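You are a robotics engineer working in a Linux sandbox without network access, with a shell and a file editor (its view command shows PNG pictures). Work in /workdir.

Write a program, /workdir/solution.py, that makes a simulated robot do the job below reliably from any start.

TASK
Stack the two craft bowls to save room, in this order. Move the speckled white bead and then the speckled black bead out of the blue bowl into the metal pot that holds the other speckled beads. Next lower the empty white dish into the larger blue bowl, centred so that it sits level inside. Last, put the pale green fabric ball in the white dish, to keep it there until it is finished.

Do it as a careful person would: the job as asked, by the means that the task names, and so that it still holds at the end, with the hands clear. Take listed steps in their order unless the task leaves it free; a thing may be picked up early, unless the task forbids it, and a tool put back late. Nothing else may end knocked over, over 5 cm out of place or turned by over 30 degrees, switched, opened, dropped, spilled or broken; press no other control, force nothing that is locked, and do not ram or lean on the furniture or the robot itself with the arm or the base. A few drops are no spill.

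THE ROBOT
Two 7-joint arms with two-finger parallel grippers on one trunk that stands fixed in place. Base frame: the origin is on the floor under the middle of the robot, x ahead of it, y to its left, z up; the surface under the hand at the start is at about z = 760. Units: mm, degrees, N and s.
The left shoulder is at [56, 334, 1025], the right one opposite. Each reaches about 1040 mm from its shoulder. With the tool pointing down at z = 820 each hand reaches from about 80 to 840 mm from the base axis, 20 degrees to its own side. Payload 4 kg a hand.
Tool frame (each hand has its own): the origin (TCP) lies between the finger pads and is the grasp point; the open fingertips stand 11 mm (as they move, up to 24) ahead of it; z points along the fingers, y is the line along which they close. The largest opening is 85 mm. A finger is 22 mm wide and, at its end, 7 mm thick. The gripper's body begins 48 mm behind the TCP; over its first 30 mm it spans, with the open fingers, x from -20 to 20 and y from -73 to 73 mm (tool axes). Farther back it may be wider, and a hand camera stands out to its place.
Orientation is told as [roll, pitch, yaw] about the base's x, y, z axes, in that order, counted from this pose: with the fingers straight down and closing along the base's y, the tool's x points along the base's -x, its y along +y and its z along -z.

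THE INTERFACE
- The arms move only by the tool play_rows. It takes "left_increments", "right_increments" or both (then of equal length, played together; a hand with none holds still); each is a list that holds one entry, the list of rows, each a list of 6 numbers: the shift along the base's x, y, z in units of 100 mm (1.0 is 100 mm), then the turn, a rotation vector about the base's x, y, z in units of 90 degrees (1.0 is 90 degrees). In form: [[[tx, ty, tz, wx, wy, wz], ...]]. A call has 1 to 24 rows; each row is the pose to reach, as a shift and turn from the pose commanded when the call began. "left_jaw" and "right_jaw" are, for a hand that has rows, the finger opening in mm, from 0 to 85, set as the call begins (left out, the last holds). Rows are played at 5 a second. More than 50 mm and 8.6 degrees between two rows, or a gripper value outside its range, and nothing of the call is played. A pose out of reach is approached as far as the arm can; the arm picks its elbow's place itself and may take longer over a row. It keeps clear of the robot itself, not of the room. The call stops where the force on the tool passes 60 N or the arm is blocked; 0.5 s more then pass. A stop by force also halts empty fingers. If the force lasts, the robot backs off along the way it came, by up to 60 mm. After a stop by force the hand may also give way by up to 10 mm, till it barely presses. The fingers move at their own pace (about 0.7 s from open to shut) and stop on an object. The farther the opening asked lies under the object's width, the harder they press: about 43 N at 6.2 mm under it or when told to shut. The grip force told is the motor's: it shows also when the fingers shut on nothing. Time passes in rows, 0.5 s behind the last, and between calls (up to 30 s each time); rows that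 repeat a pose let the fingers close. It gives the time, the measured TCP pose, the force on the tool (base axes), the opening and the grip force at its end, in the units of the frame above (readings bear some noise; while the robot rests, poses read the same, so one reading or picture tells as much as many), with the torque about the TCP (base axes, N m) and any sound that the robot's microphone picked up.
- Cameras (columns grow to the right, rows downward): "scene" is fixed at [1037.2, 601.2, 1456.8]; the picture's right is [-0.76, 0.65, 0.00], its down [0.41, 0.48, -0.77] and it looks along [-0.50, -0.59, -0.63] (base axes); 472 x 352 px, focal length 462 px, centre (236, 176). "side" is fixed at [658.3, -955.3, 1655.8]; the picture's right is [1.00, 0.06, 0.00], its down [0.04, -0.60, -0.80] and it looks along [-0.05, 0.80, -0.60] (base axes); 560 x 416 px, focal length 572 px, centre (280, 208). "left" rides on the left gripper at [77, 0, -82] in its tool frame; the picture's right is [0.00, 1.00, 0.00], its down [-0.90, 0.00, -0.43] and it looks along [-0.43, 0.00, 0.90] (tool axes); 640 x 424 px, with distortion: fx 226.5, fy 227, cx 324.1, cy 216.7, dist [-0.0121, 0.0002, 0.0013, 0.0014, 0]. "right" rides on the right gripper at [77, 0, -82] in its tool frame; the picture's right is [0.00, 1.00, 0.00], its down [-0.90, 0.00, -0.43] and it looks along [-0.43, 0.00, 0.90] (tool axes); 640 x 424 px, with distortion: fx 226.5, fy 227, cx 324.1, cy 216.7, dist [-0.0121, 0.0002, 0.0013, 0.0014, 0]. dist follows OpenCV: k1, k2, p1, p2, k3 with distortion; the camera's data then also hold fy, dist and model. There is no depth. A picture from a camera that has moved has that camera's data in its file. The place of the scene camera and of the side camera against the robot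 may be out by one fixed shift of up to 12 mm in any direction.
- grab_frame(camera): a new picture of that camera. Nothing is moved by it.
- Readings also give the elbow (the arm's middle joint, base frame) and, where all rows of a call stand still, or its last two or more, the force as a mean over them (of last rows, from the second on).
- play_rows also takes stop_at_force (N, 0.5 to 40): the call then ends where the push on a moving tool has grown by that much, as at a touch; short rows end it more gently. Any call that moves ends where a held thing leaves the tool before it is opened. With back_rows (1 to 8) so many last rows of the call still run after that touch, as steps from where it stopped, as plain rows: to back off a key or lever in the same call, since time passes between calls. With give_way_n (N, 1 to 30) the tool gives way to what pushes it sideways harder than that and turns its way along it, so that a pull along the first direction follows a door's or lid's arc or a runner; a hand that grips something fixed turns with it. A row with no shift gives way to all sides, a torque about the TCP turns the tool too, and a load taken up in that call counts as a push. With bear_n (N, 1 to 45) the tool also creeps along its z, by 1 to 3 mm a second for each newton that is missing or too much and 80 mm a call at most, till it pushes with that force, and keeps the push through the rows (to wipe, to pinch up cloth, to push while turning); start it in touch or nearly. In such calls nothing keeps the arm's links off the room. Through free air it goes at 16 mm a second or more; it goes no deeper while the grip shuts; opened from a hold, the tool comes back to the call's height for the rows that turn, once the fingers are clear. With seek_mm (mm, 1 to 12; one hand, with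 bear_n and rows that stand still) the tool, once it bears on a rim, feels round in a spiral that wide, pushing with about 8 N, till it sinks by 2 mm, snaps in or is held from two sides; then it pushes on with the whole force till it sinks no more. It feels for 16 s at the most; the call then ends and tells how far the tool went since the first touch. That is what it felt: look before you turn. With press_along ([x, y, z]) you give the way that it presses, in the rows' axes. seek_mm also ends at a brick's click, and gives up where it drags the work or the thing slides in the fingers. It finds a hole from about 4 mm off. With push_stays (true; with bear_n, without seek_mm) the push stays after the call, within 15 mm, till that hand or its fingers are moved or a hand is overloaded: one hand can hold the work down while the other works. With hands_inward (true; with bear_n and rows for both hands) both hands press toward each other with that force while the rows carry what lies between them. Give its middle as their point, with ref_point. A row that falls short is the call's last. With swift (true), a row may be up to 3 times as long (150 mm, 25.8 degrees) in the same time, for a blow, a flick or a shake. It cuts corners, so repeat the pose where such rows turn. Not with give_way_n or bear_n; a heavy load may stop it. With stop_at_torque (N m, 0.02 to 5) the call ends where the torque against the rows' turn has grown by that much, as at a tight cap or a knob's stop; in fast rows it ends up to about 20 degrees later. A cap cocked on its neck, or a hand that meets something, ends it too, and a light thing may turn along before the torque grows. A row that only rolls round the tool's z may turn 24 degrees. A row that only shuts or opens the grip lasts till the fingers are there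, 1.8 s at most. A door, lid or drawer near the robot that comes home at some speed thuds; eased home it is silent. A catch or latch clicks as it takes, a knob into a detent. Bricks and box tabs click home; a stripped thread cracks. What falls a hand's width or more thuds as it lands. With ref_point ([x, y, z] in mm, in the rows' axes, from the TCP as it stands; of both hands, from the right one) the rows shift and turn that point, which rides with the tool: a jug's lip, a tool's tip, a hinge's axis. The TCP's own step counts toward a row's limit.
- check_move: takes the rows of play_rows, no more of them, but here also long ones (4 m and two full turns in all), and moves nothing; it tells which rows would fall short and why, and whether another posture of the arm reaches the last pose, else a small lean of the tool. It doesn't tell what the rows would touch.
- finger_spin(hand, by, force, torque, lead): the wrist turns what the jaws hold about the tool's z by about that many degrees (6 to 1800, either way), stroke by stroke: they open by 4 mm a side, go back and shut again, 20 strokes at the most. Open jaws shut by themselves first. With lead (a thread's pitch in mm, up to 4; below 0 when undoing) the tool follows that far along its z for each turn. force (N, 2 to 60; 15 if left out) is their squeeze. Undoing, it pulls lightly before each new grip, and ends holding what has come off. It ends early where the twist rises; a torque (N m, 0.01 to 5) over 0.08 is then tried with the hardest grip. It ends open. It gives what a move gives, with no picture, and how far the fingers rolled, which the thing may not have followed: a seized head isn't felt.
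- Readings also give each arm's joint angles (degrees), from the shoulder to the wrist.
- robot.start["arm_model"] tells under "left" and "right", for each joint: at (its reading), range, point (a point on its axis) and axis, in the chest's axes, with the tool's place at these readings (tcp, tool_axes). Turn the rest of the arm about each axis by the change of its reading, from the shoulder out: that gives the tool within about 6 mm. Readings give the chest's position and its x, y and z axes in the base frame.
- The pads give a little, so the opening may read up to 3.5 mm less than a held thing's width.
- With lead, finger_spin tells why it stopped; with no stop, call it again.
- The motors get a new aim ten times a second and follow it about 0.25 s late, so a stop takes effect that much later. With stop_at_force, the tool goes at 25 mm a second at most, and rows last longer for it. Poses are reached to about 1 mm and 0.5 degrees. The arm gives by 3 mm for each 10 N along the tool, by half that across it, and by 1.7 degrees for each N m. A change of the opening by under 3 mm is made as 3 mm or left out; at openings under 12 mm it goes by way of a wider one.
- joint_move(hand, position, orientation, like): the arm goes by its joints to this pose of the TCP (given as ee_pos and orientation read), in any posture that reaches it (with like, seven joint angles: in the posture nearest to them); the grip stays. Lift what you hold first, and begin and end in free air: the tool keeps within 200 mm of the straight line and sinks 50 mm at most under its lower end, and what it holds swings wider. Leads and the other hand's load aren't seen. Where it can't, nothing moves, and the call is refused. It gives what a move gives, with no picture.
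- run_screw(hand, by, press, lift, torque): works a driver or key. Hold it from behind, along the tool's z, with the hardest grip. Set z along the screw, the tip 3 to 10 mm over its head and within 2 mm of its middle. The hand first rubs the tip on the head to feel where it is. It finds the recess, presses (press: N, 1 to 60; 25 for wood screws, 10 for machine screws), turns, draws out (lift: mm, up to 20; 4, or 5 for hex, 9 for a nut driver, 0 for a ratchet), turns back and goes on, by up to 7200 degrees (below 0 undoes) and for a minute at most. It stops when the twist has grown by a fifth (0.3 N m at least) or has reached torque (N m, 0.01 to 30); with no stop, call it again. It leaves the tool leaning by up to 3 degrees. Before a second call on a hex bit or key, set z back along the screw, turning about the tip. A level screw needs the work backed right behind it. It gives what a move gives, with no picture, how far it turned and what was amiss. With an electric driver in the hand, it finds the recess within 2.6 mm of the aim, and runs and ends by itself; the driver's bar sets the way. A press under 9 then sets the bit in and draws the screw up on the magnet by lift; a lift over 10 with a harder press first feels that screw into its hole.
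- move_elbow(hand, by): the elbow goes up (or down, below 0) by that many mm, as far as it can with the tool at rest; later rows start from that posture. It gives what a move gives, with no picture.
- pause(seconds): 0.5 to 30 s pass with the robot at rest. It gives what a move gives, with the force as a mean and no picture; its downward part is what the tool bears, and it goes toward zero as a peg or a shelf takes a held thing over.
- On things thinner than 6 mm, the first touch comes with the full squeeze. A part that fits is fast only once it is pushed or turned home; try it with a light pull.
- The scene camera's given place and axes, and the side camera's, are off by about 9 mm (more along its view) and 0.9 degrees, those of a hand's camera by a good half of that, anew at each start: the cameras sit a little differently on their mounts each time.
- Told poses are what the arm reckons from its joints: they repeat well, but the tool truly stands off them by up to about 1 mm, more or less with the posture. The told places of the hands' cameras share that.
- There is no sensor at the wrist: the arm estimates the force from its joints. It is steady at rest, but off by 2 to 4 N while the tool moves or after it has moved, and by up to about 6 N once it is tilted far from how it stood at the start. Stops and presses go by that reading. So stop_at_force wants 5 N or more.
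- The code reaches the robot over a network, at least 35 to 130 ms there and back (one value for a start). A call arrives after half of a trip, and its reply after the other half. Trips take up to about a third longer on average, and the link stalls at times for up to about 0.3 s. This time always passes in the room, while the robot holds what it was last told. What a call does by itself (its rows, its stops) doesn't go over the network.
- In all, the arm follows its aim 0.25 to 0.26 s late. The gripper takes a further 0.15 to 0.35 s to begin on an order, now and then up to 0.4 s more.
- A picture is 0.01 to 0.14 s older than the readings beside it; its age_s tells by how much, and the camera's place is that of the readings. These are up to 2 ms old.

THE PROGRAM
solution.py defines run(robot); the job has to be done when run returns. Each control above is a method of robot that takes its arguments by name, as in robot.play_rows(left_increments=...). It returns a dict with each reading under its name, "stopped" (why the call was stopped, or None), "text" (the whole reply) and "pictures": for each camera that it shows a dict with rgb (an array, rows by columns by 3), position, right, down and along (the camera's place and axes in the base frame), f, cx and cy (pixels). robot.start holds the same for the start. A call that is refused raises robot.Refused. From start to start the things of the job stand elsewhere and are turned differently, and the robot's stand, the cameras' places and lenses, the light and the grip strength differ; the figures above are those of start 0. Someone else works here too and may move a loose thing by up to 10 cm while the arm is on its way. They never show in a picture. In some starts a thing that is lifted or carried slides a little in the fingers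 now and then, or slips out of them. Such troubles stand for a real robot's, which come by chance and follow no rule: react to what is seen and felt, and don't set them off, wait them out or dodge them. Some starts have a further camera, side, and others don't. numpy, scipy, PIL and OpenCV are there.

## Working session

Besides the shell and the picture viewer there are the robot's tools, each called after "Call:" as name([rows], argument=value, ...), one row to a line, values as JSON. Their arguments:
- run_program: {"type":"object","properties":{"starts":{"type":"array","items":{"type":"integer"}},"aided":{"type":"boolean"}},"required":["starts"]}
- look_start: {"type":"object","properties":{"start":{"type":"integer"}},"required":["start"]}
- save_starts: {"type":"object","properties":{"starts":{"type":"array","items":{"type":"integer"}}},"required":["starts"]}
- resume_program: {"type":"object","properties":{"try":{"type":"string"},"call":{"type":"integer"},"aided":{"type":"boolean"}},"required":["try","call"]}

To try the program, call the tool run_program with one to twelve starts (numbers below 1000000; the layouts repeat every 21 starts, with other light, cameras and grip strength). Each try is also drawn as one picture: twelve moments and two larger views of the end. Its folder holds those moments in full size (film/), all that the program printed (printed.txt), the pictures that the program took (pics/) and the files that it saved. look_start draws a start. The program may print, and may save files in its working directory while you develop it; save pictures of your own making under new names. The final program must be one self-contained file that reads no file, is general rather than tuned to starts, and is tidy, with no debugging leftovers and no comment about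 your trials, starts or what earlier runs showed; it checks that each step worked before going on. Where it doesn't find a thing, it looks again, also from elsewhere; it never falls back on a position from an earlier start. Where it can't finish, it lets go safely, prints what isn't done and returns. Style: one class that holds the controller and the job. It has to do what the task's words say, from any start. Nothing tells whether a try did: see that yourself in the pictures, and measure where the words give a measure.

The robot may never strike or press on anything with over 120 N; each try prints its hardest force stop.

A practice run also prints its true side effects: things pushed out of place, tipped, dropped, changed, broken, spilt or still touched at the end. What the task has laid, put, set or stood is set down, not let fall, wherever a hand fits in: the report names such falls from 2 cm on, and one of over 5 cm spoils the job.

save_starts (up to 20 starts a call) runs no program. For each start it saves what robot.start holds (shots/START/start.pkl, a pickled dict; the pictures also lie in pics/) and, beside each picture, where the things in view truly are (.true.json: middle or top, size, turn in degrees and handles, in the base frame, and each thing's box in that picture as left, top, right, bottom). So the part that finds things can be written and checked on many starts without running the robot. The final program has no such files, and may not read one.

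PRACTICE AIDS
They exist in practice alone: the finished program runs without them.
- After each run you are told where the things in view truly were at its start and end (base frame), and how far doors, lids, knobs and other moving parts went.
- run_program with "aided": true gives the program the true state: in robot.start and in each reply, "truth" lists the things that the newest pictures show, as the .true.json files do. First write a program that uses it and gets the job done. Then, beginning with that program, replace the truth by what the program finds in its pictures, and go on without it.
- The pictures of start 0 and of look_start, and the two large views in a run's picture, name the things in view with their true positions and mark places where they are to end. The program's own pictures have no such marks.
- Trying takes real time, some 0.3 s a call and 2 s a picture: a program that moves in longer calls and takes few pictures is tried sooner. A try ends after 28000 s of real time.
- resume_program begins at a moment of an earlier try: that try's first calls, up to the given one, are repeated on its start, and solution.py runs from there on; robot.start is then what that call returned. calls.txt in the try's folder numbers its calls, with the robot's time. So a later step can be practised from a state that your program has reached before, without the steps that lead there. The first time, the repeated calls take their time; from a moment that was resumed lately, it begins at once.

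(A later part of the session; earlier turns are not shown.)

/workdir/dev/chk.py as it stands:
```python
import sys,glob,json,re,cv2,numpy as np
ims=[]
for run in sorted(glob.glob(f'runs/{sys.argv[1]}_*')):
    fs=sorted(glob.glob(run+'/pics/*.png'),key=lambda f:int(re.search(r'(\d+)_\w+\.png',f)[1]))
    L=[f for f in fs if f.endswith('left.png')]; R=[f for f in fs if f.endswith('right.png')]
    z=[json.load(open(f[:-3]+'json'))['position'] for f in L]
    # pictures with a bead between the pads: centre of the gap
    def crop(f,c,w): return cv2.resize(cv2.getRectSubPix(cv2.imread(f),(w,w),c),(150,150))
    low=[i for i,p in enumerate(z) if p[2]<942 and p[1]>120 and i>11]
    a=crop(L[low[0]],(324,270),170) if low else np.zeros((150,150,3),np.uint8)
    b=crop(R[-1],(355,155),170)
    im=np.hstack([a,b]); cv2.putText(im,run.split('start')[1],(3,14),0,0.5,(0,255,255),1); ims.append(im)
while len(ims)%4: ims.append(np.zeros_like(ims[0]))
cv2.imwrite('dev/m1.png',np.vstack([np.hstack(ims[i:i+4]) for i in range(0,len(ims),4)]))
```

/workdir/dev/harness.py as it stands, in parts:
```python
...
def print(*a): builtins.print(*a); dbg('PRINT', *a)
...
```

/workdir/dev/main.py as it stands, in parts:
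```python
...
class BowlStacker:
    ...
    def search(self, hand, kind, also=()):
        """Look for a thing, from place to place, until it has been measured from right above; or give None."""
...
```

View /workdir/dev/m2.png

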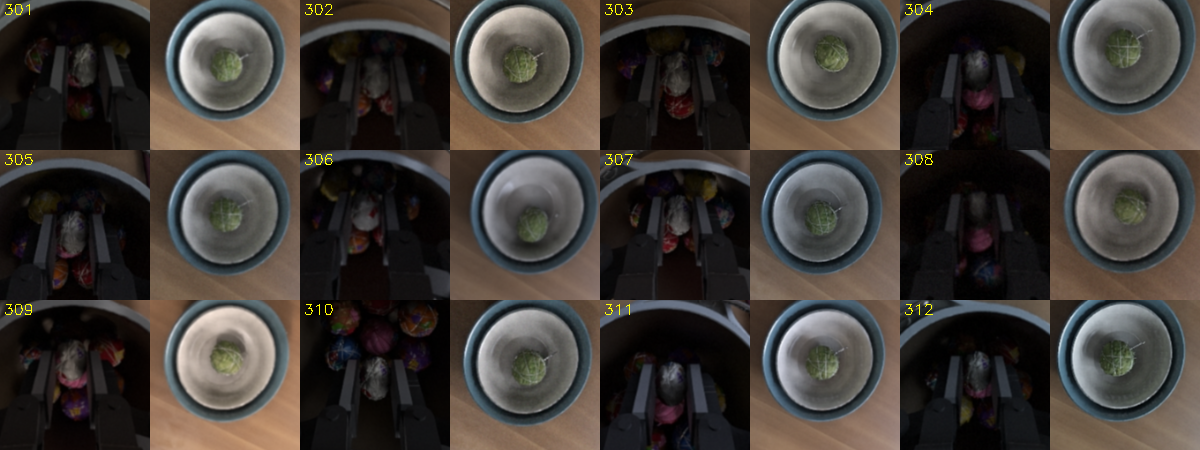

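Call:
run_program(starts=[313,314,315,316,317,318,319,320,321,4021,5133,77777], aided=false)

```text
start 313: the program ran to its end; ended at 275 s after 190 calls; force stops 0; side effects: none; picture: runs/019_start313/film.png
truly, at the start (base frame, mm): finished fabric bead middle [570.0, 18.0, 780.0], turned -90.0 degrees; pot of finished beads middle [950.0, 258.0, 790.0], turned 94.0 degrees; finished fabric bead middle [570.0, -18.0, 780.0], turned -90.0 degrees; sorting dish middle [603.0, 313.0, 776.0], turned -111.0 degrees; scrap bowl middle [570.0, 0.0, 782.0], turned -90.0 degrees; fabric ball middle [855.0, -220.0, 781.0], turned -90.0 degrees
truly, at the end (base frame, mm): finished fabric bead middle [964.0, 258.0, 798.0], turned -8.0 degrees; pot of finished beads middle [950.0, 258.0, 790.0], turned 94.0 degrees; finished fabric bead middle [935.0, 251.0, 795.0], turned -2.0 degrees; sorting dish middle [569.0, 1.0, 783.0], turned -108.0 degrees; scrap bowl middle [570.0, 3.0, 782.0], turned -89.0 degrees; fabric ball middle [569.0, 4.0, 790.0], turned -28.0 degrees
truly, parts that move: bail of the pot of finished beads turns from 0 (shut) to 165 (open) degrees: -0 at the start, -0 to -0 on the way, -0 at the end; craft scale tare button slides from 0 (shut) to 2 (open) mm: -0 at the start, -0 to -0 on the way, -0 at the end
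The job is done.

start 314: the program ran to its end; ended at 277 s after 195 calls; force stops 0; side effects: none; picture: runs/019_start314/film.png
truly, at the start (base frame, mm): finished fabric bead middle [570.0, 18.0, 780.0], turned -90.0 degrees; pot of finished beads middle [861.0, 228.0, 790.0], turned -123.0 degrees; finished fabric bead middle [570.0, -18.0, 780.0], turned -90.0 degrees; sorting dish middle [546.0, 332.0, 776.0], turned -134.0 degrees; scrap bowl middle [570.0, 0.0, 782.0], turned -90.0 degrees; fabric ball middle [855.0, -220.0, 781.0], turned -90.0 degrees
truly, at the end (base frame, mm): finished fabric bead middle [877.0, 223.0, 795.0], turned -15.0 degrees; pot of finished beads middle [861.0, 228.0, 790.0], turned -123.0 degrees; finished fabric bead middle [844.0, 232.0, 795.0], turned -170.0 degrees; sorting dish middle [570.0, 3.0, 783.0], turned -127.0 degrees; scrap bowl middle [569.0, 3.0, 782.0], turned -89.0 degrees; fabric ball middle [575.0, 2.0, 790.0], turned -52.0 degrees
truly, parts that move: bail of the pot of finished beads turns from 0 (shut) to 165 (open) degrees: -0 at the start, -0 to -0 on the way, -0 at the end; craft scale tare button slides from 0 (shut) to 2 (open) mm: -0 at the start, -0 to -0 on the way, -0 at the end
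Trying again: the dish slipped out of the fingers.
The job is done.

start 315: the program ran to its end; ended at 275 s after 178 calls; force stops 0; side effects: none; picture: runs/019_start315/film.png
truly, at the start (base frame, mm): finished fabric bead middle [570.0, 18.0, 780.0], turned -90.0 degrees; pot of finished beads middle [805.0, 191.0, 790.0], turned 166.0 degrees; finished fabric bead middle [570.0, -18.0, 780.0], turned -90.0 degrees; sorting dish middle [512.0, 268.0, 776.0], turned -145.0 degrees; scrap bowl middle [570.0, 0.0, 782.0], turned -90.0 degrees; fabric ball middle [855.0, -220.0, 781.0], turned -90.0 degrees
truly, at the end (base frame, mm): finished fabric bead middle [820.0, 184.0, 795.0], turned -9.0 degrees; pot of finished beads middle [805.0, 191.0, 790.0], turned 166.0 degrees; finished fabric bead middle [789.0, 198.0, 795.0], turned 171.0 degrees; sorting dish middle [572.0, -1.0, 783.0], turned -142.0 degrees; scrap bowl middle [570.0, 0.0, 782.0], turned -90.0 degrees; fabric ball middle [574.0, 0.0, 790.0], turned -28.0 degrees
truly, parts that move: bail of the pot of finished beads turns from 0 (shut) to 165 (open) degrees: -0 at the start, -0 to -0 on the way, -0 at the end; craft scale tare button slides from 0 (shut) to 2 (open) mm: -0 at the start, -0 to -0 on the way, -0 at the end
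The job is done.

start 316: the program ran to its end; ended at 254 s after 174 calls; force stops 0; side effects: none; picture: runs/019_start316/film.png
truly, at the start (base frame, mm): finished fabric bead middle [520.0, 68.0, 780.0], turned -90.0 degrees; pot of finished beads middle [676.0, 374.0, 790.0], turned -176.0 degrees; finished fabric bead middle [520.0, 32.0, 780.0], turned -90.0 degrees; sorting dish middle [483.0, 406.0, 776.0], turned 100.0 degrees; scrap bowl middle [520.0, 50.0, 782.0], turned -90.0 degrees; fabric ball middle [805.0, -170.0, 781.0], turned -90.0 degrees; bail of the pot of finished beads middle [626.0, 371.0, 822.0], turned to -0.0 degrees (shut 0.0, open 165.0); finished fabric bead middle [650.0, 363.0, 777.0], turned 84.0 degrees; finished fabric bead middle [653.0, 391.0, 777.0], turned 84.0 degrees; finished fabric bead middle [673.0, 346.0, 777.0], turned 84.0 degrees; finished fabric bead middle [676.0, 374.0, 777.0], turned 84.0 degrees; finished fabric bead middle [679.0, 402.0, 777.0], turned 84.0 degrees
truly, at the end (base frame, mm): finished fabric bead middle [693.0, 372.0, 795.0], turned -1.0 degrees; pot of finished beads middle [676.0, 374.0, 790.0], turned -176.0 degrees; finished fabric bead middle [659.0, 376.0, 795.0], turned -157.0 degrees; sorting dish middle [522.0, 50.0, 783.0], turned 101.0 degrees; scrap bowl middle [520.0, 50.0, 782.0], turned -90.0 degrees; fabric ball middle [522.0, 46.0, 789.0], turned -10.0 degrees; bail of the pot of finished beads middle [626.0, 371.0, 822.0], turned to -0.0 degrees (shut 0.0, open 165.0); finished fabric bead middle [653.0, 391.0, 777.0], turned 84.0 degrees; finished fabric bead middle [673.0, 346.0, 777.0], turned 84.0 degrees; finished fabric bead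 middle [676.0, 374.0, 777.0], turned 84.0 degrees; finished fabric bead middle [679.0, 402.0, 777.0], turned 84.0 degrees; finished fabric bead middle [699.0, 357.0, 777.0], turned 84.0 degrees; finished fabric bead middle [702.0, 385.0, 777.0], turned 84.0 degrees
truly, parts that move: bail of the pot of finished beads turns from 0 (shut) to 165 (open) degrees: -0 at the start, -0 to -0 on the way, -0 at the end; craft scale tare button slides from 0 (shut) to 2 (open) mm: -0 at the start, -0 to -0 on the way, -0 at the end
The job is done.

start 317: the program ran to its end; ended at 267 s after 189 calls; force stops 0; side effects: none; picture: runs/019_start317/film.png
truly, at the start (base frame, mm): finished fabric bead middle [570.0, 18.0, 780.0], turned -90.0 degrees; pot of finished beads middle [898.0, 193.0, 790.0], turned 155.0 degrees; finished fabric bead middle [570.0, -18.0, 780.0], turned -90.0 degrees; sorting dish middle [553.0, 171.0, 776.0], turned 172.0 degrees; scrap bowl middle [570.0, 0.0, 782.0], turned -90.0 degrees; fabric ball middle [855.0, -220.0, 781.0], turned -90.0 degrees; stray fabric scrap middle [834.0, -259.0, 766.0], its own corners [[828.0, -245.0, 766.0], [827.0, -267.0, 766.0], [839.0, -268.0, 766.0], [840.0, -257.0, 766.0]], 100% lying open
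truly, at the end (base frame, mm): finished fabric bead middle [912.0, 183.0, 795.0], turned -29.0 degrees; pot of finished beads middle [898.0, 193.0, 790.0], turned 155.0 degrees; finished fabric bead middle [884.0, 203.0, 795.0], turned -108.0 degrees; sorting dish middle [570.0, 1.0, 783.0], turned 175.0 degrees; scrap bowl middle [569.0, 2.0, 782.0], turned -89.0 degrees; fabric ball middle [570.0, 2.0, 790.0], turned -26.0 degrees
truly, parts that move: bail of the pot of finished beads turns from 0 (shut) to 165 (open) degrees: -0 at the start, -0 to -0 on the way, -0 at the end; craft scale tare button slides from 0 (shut) to 2 (open) mm: -0 at the start, -0 to -0 on the way, -0 at the end
Trying again: the dish slipped out of the fingers.
The job is done.

start 318: the program ran to its end; ended at 276 s after 185 calls; force stops 0; side effects: none; picture: runs/019_start318/film.png
truly, at the start (base frame, mm): finished fabric bead middle [570.0, 18.0, 780.0], turned -90.0 degrees; pot of finished beads middle [840.0, 260.0, 790.0], turned -170.0 degrees; finished fabric bead middle [570.0, -18.0, 780.0], turned -90.0 degrees; sorting dish middle [500.0, 156.0, 776.0], turned -141.0 degrees; scrap bowl middle [570.0, 0.0, 782.0], turned -90.0 degrees; fabric ball middle [855.0, -219.0, 781.0], turned -90.0 degrees
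truly, at the end (base frame, mm): finished fabric bead middle [856.0, 260.0, 795.0], turned 0.0 degrees; pot of finished beads middle [840.0, 260.0, 790.0], turned -170.0 degrees; finished fabric bead middle [823.0, 260.0, 795.0], turned -22.0 degrees; sorting dish middle [570.0, 2.0, 783.0], turned -139.0 degrees; scrap bowl middle [571.0, 4.0, 782.0], turned -88.0 degrees; fabric ball middle [564.0, -3.0, 789.0], turned -33.0 degrees
truly, parts that move: bail of the pot of finished beads turns from 0 (shut) to 165 (open) degrees: -0 at the start, -0 to -0 on the way, -0 at the end; craft scale tare button slides from 0 (shut) to 2 (open) mm: -0 at the start, -0 to -0 on the way, -0 at the end
Trying again: the fingers missed the dish.
The job is done.

start 319: the program ran to its end; ended at 267 s after 182 calls; force stops 0; side effects: none; picture: runs/019_start319/film.png
truly, at the start (base frame, mm): finished fabric bead middle [570.0, -32.0, 780.0], turned -90.0 degrees; pot of finished beads middle [718.0, 348.0, 790.0], turned 167.0 degrees; finished fabric bead middle [570.0, -68.0, 780.0], turned -90.0 degrees; sorting dish middle [740.0, 151.0, 776.0], turned 2.0 degrees; scrap bowl middle [570.0, -50.0, 782.0], turned -90.0 degrees; fabric ball middle [855.0, -270.0, 781.0], turned -90.0 degrees; bail of the pot of finished beads middle [669.0, 360.0, 822.0], turned to -0.0 degrees (shut 0.0, open 165.0)
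truly, at the end (base frame, mm): finished fabric bead middle [732.0, 349.0, 797.0], turned 0.0 degrees; pot of finished beads middle [718.0, 348.0, 790.0], turned 167.0 degrees; finished fabric bead middle [704.0, 340.0, 796.0], turned 16.0 degrees; sorting dish middle [570.0, -51.0, 783.0], turned -18.0 degrees; scrap bowl middle [570.0, -50.0, 782.0], turned -90.0 degrees; fabric ball middle [569.0, -52.0, 790.0], turned -28.0 degrees; bail of the pot of finished beads middle [669.0, 360.0, 822.0], turned to -0.0 degrees (shut 0.0, open 165.0); finished fabric bead middle [690.0, 345.0, 777.0], turned 67.0 degrees; finished fabric bead middle [701.0, 371.0, 777.0], turned 67.0 degrees; finished fabric bead middle [707.0, 322.0, 777.0], turned 67.0 degrees; finished fabric bead middle [718.0, 348.0, 777.0], turned 65.0 degrees
truly, parts that move: bail of the pot of finished beads turns from 0 (shut) to 165 (open) degrees: -0 at the start, -0 to -0 on the way, -0 at the end; craft scale tare button slides from 0 (shut) to 2 (open) mm: -0 at the start, -0 to -0 on the way, -0 at the end; sewing box lid turns from 0 (shut) to 93 (open) degrees: -0 at the start, -0 to -0 on the way, -0 at the end; bail of the small aluminium pot turns from 0 (shut) to 165 (open) degrees: -0 at the start, -0 to -0 on the way, -0 at the end
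The job is done.

start 320: the program ran to its end; ended at 268 s after 182 calls; force stops 0; side effects: none; picture: runs/019_start320/film.png
truly, at the start (base frame, mm): finished fabric bead middle [620.0, 18.0, 780.0], turned -90.0 degrees; pot of finished beads middle [889.0, 203.0, 790.0], turned 52.0 degrees; finished fabric bead middle [620.0, -18.0, 780.0], turned -90.0 degrees; sorting dish middle [600.0, 147.0, 776.0], turned 175.0 degrees; scrap bowl middle [620.0, 0.0, 782.0], turned -90.0 degrees; fabric ball middle [905.0, -220.0, 781.0], turned -90.0 degrees
truly, at the end (base frame, mm): finished fabric bead middle [905.0, 198.0, 795.0], turned 5.0 degrees; pot of finished beads middle [889.0, 203.0, 790.0], turned 52.0 degrees; finished fabric bead middle [873.0, 208.0, 795.0], turned -171.0 degrees; sorting dish middle [620.0, 0.0, 783.0], turned 175.0 degrees; scrap bowl middle [620.0, 1.0, 782.0], turned -90.0 degrees; fabric ball middle [614.0, -15.0, 789.0], turned -4.0 degrees
truly, parts that move: bail of the pot of finished beads turns from 0 (shut) to 165 (open) degrees: -0 at the start, -0 to -0 on the way, -0 at the end; craft scale tare button slides from 0 (shut) to 2 (open) mm: -0 at the start, -0 to -0 on the way, -0 at the end; sewing box lid turns from 0 (shut) to 93 (open) degrees: -0 at the start, -0 to -0 on the way, -0 at the end
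The job is done.

start 321: the program ran to its end; ended at 308 s after 208 calls; force stops 0; side effects: none; picture: runs/019_start321/film.png
truly, at the start (base frame, mm): finished fabric bead middle [570.0, 68.0, 780.0], turned -90.0 degrees; pot of finished beads middle [710.0, 390.0, 790.0], turned 95.0 degrees; finished fabric bead middle [570.0, 32.0, 780.0], turned -90.0 degrees; sorting dish middle [562.0, 409.0, 776.0], turned 91.0 degrees; scrap bowl middle [570.0, 50.0, 782.0], turned -90.0 degrees; fabric ball middle [855.0, -170.0, 781.0], turned -90.0 degrees; bail of the pot of finished beads middle [705.0, 440.0, 822.0], turned to -0.0 degrees (shut 0.0, open 165.0); finished fabric bead middle [682.0, 392.0, 777.0], turned -5.0 degrees; finished fabric bead middle [694.0, 366.0, 777.0], turned -5.0 degrees
truly, at the end (base frame, mm): finished fabric bead middle [724.0, 389.0, 797.0], turned 5.0 degrees; pot of finished beads middle [710.0, 390.0, 790.0], turned 95.0 degrees; finished fabric bead middle [695.0, 384.0, 795.0], turned -140.0 degrees; sorting dish middle [571.0, 53.0, 783.0], turned 95.0 degrees; scrap bowl middle [571.0, 53.0, 782.0], turned -88.0 degrees; fabric ball middle [574.0, 47.0, 790.0], turned -83.0 degrees; bail of the pot of finished beads middle [705.0, 440.0, 822.0], turned to -0.0 degrees (shut 0.0, open 165.0); finished fabric bead middle [682.0, 392.0, 777.0], turned -5.0 degrees; finished fabric bead middle [694.0, 366.0, 777.0], turned -5.0 degrees; finished fabric bead middle [698.0, 416.0, 777.0], turned -5.0 degrees; finished fabric bead middle [710.0, 390.0, 777.0], turned -5.0 degrees; finished fabric bead middle [722.0, 364.0, 777.0], turned -5.0 degrees
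truly, parts that move: bail of the pot of finished beads turns from 0 (shut) to 165 (open) degrees: -0 at the start, -0 to -0 on the way, -0 at the end
Trying again: the dish slipped out of the fingers.
Trying again: the fingers missed the dish.
The job is done.

start 4021: the program ran to its end; ended at 278 s after 193 calls; force stops 0; side effects: none; picture: runs/019_start4021/film.png
truly, at the start (base frame, mm): finished fabric bead middle [570.0, 18.0, 780.0], turned -90.0 degrees; pot of finished beads middle [928.0, 255.0, 790.0], turned -71.0 degrees; finished fabric bead middle [570.0, -18.0, 780.0], turned -90.0 degrees; sorting dish middle [493.0, 204.0, 776.0], turned 19.0 degrees; scrap bowl middle [570.0, 0.0, 782.0], turned -90.0 degrees; fabric ball middle [855.0, -220.0, 781.0], turned -90.0 degrees
truly, at the end (base frame, mm): finished fabric bead middle [943.0, 249.0, 796.0], turned 160.0 degrees; pot of finished beads middle [928.0, 255.0, 790.0], turned -71.0 degrees; finished fabric bead middle [912.0, 260.0, 795.0], turned -145.0 degrees; sorting dish middle [571.0, 1.0, 783.0], turned 18.0 degrees; scrap bowl middle [570.0, 1.0, 782.0], turned -89.0 degrees; fabric ball middle [574.0, 6.0, 790.0], turned -30.0 degrees
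truly, parts that move: bail of the pot of finished beads turns from 0 (shut) to 165 (open) degrees: -0 at the start, -0 to -0 on the way, -0 at the end; craft scale tare button slides from 0 (shut) to 2 (open) mm: -0 at the start, -0 to -0 on the way, -0 at the end
Trying again: the fingers missed the dish.
The job is done.

start 5133: the program ran to its end; ended at 246 s after 162 calls; force stops 0; side effects: none; picture: runs/019_start5133/film.png
truly, at the start (base frame, mm): finished fabric bead middle [570.0, 18.0, 780.0], turned -90.0 degrees; pot of finished beads middle [646.0, 343.0, 790.0], turned -9.0 degrees; finished fabric bead middle [570.0, -18.0, 780.0], turned -90.0 degrees; sorting dish middle [611.0, 164.0, 776.0], turned 153.0 degrees; scrap bowl middle [570.0, 0.0, 782.0], turned -90.0 degrees; fabric ball middle [855.0, -219.0, 781.0], turned -90.0 degrees; finished fabric bead middle [618.0, 337.0, 777.0], turned -109.0 degrees; finished fabric bead middle [637.0, 316.0, 777.0], turned -109.0 degrees; bail of the pot of finished beads middle [696.0, 335.0, 822.0], turned to -0.0 degrees (shut 0.0, open 165.0); finished fabric bead middle [627.0, 364.0, 777.0], turned -109.0 degrees; finished fabric bead middle [646.0, 343.0, 777.0], turned -109.0 degrees
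truly, at the end (base frame, mm): finished fabric bead middle [661.0, 343.0, 797.0], turned -2.0 degrees; pot of finished beads middle [646.0, 343.0, 790.0], turned -9.0 degrees; finished fabric bead middle [630.0, 348.0, 795.0], turned -174.0 degrees; sorting dish middle [570.0, 0.0, 783.0], turned 143.0 degrees; scrap bowl middle [570.0, 0.0, 782.0], turned -90.0 degrees; fabric ball middle [571.0, -4.0, 790.0], turned -36.0 degrees; finished fabric bead middle [618.0, 336.0, 777.0], turned -112.0 degrees; finished fabric bead middle [627.0, 364.0, 777.0], turned -109.0 degrees; finished fabric bead middle [637.0, 316.0, 777.0], turned -109.0 degrees; finished fabric bead middle [646.0, 342.0, 777.0], turned -105.0 degrees; bail of the pot of finished beads middle [696.0, 335.0, 822.0], turned to -0.0 degrees (shut 0.0, open 165.0); finished fabric bead middle [655.0, 370.0, 777.0], turned -109.0 degrees; finished fabric bead middle [665.0, 322.0, 777.0], turned -109.0 degrees; finished fabric bead middle [674.0, 349.0, 777.0], turned -109.0 degrees
truly, parts that move: bail of the pot of finished beads turns from 0 (shut) to 165 (open) degrees: -0 at the start, -0 to -0 on the way, -0 at the end
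The job is done.

start 77777: the program ran to its end; ended at 289 s after 198 calls; force stops 0; side effects: none; picture: runs/019_start77777/film.png
truly, at the start (base frame, mm): finished fabric bead middle [570.0, 68.0, 780.0], turned -90.0 degrees; pot of finished beads middle [936.0, 340.0, 790.0], turned -124.0 degrees; finished fabric bead middle [570.0, 32.0, 780.0], turned -90.0 degrees; sorting dish middle [689.0, 439.0, 776.0], turned 45.0 degrees; scrap bowl middle [570.0, 50.0, 782.0], turned -90.0 degrees; fabric ball middle [855.0, -170.0, 781.0], turned -90.0 degrees
truly, at the end (base frame, mm): finished fabric bead middle [952.0, 335.0, 795.0], turned -24.0 degrees; pot of finished beads middle [936.0, 340.0, 790.0], turned -124.0 degrees; finished fabric bead middle [920.0, 344.0, 795.0], turned -172.0 degrees; sorting dish middle [570.0, 52.0, 783.0], turned 46.0 degrees; scrap bowl middle [570.0, 53.0, 782.0], turned -89.0 degrees; fabric ball middle [573.0, 48.0, 790.0], turned -67.0 degrees
truly, parts that move: bail of the pot of finished beads turns from 0 (shut) to 165 (open) degrees: -0 at the start, -0 to -0 on the way, -0 at the end; craft scale tare button slides from 0 (shut) to 2 (open) mm: -0 at the start, -0 to -0 on the way, -0 at the end; bail of the small aluminium pot turns from 0 (shut) to 165 (open) degrees: -0 at the start, -0 to -0 on the way, -0 at the end
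The job is done.
```

```bash
cd /workdir; python dev/chk.py 019; cp dev/m1.png dev/m2.png; cat > dev/slip.py <<'EOF'
import glob,json,re,cv2,numpy as np
rows=[]
for run in ('314','317','321'):
    fs=sorted(glob.glob(f'runs/019_start{run}/pics/*left.png'),key=lambda f:int(re.search(r'(\d+)_\w+\.png',f)[1]))
    print(run,len(fs))
    sel=fs[-20:]
    ims=[]
    for f in sel:
        im=cv2.resize(cv2.imread(f)[20:380,110:540],(156,130)); cv2.putText(im,run+' '+f.split('/')[-1][:3],(3,12),0,0.45,(0,255,255),1); ims.append(im)
    rows+= [np.hstack(ims[:10]),np.hstack(ims[10:])]
cv2.imwrite('dev/m1.png',np.vstack(rows))
EOF
python dev/slip.py; cmp solution.py dev/main.py && echo same
```

```text
314 57
317 54
321 61
same
```

View /workdir/dev/m1.png

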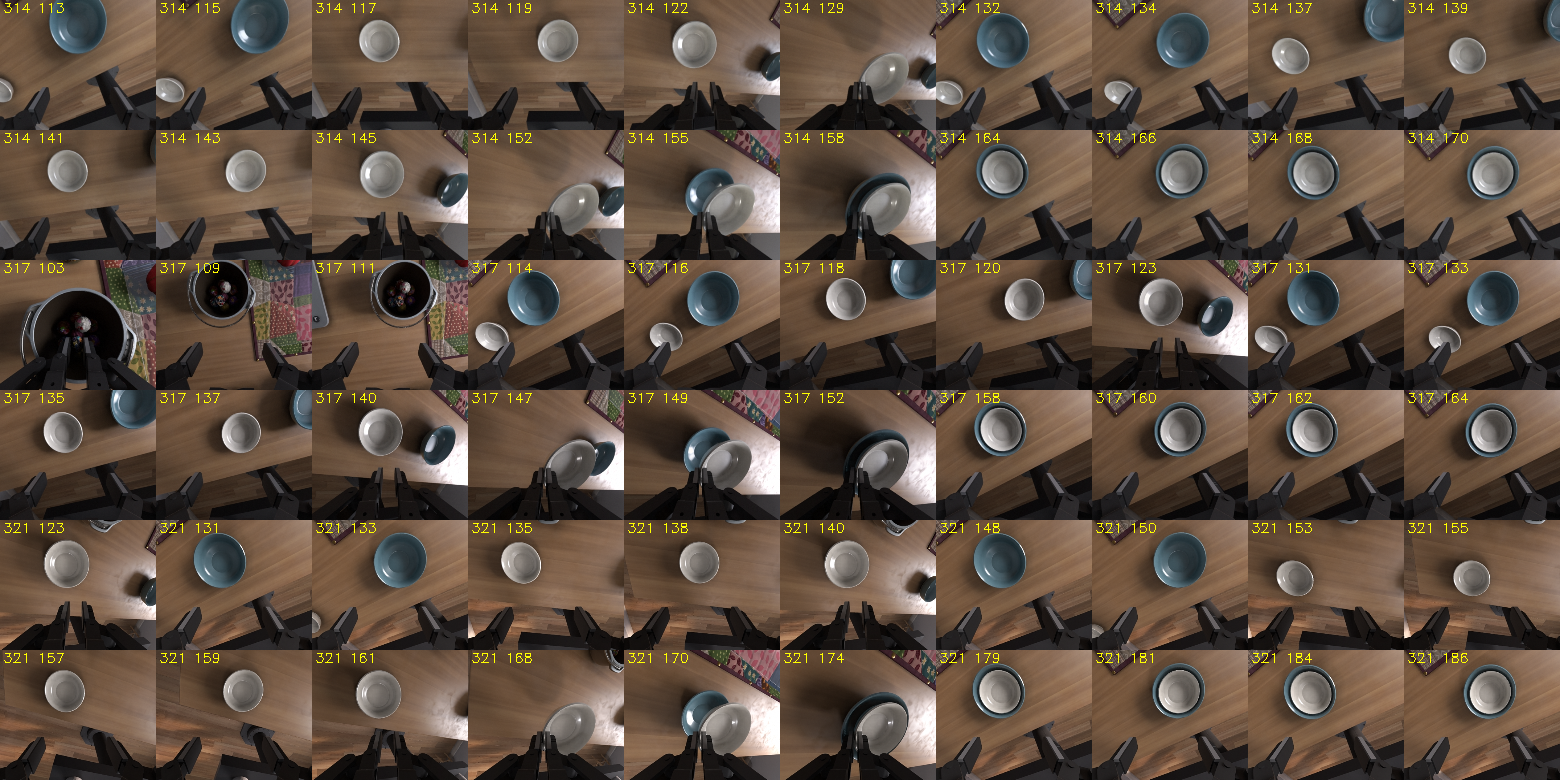

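View /workdir/dev/m2.png

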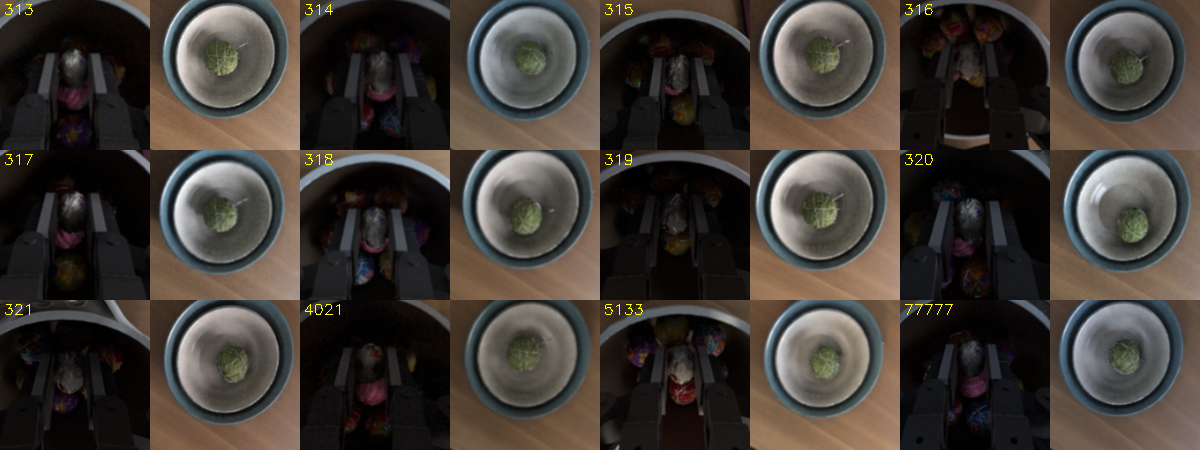

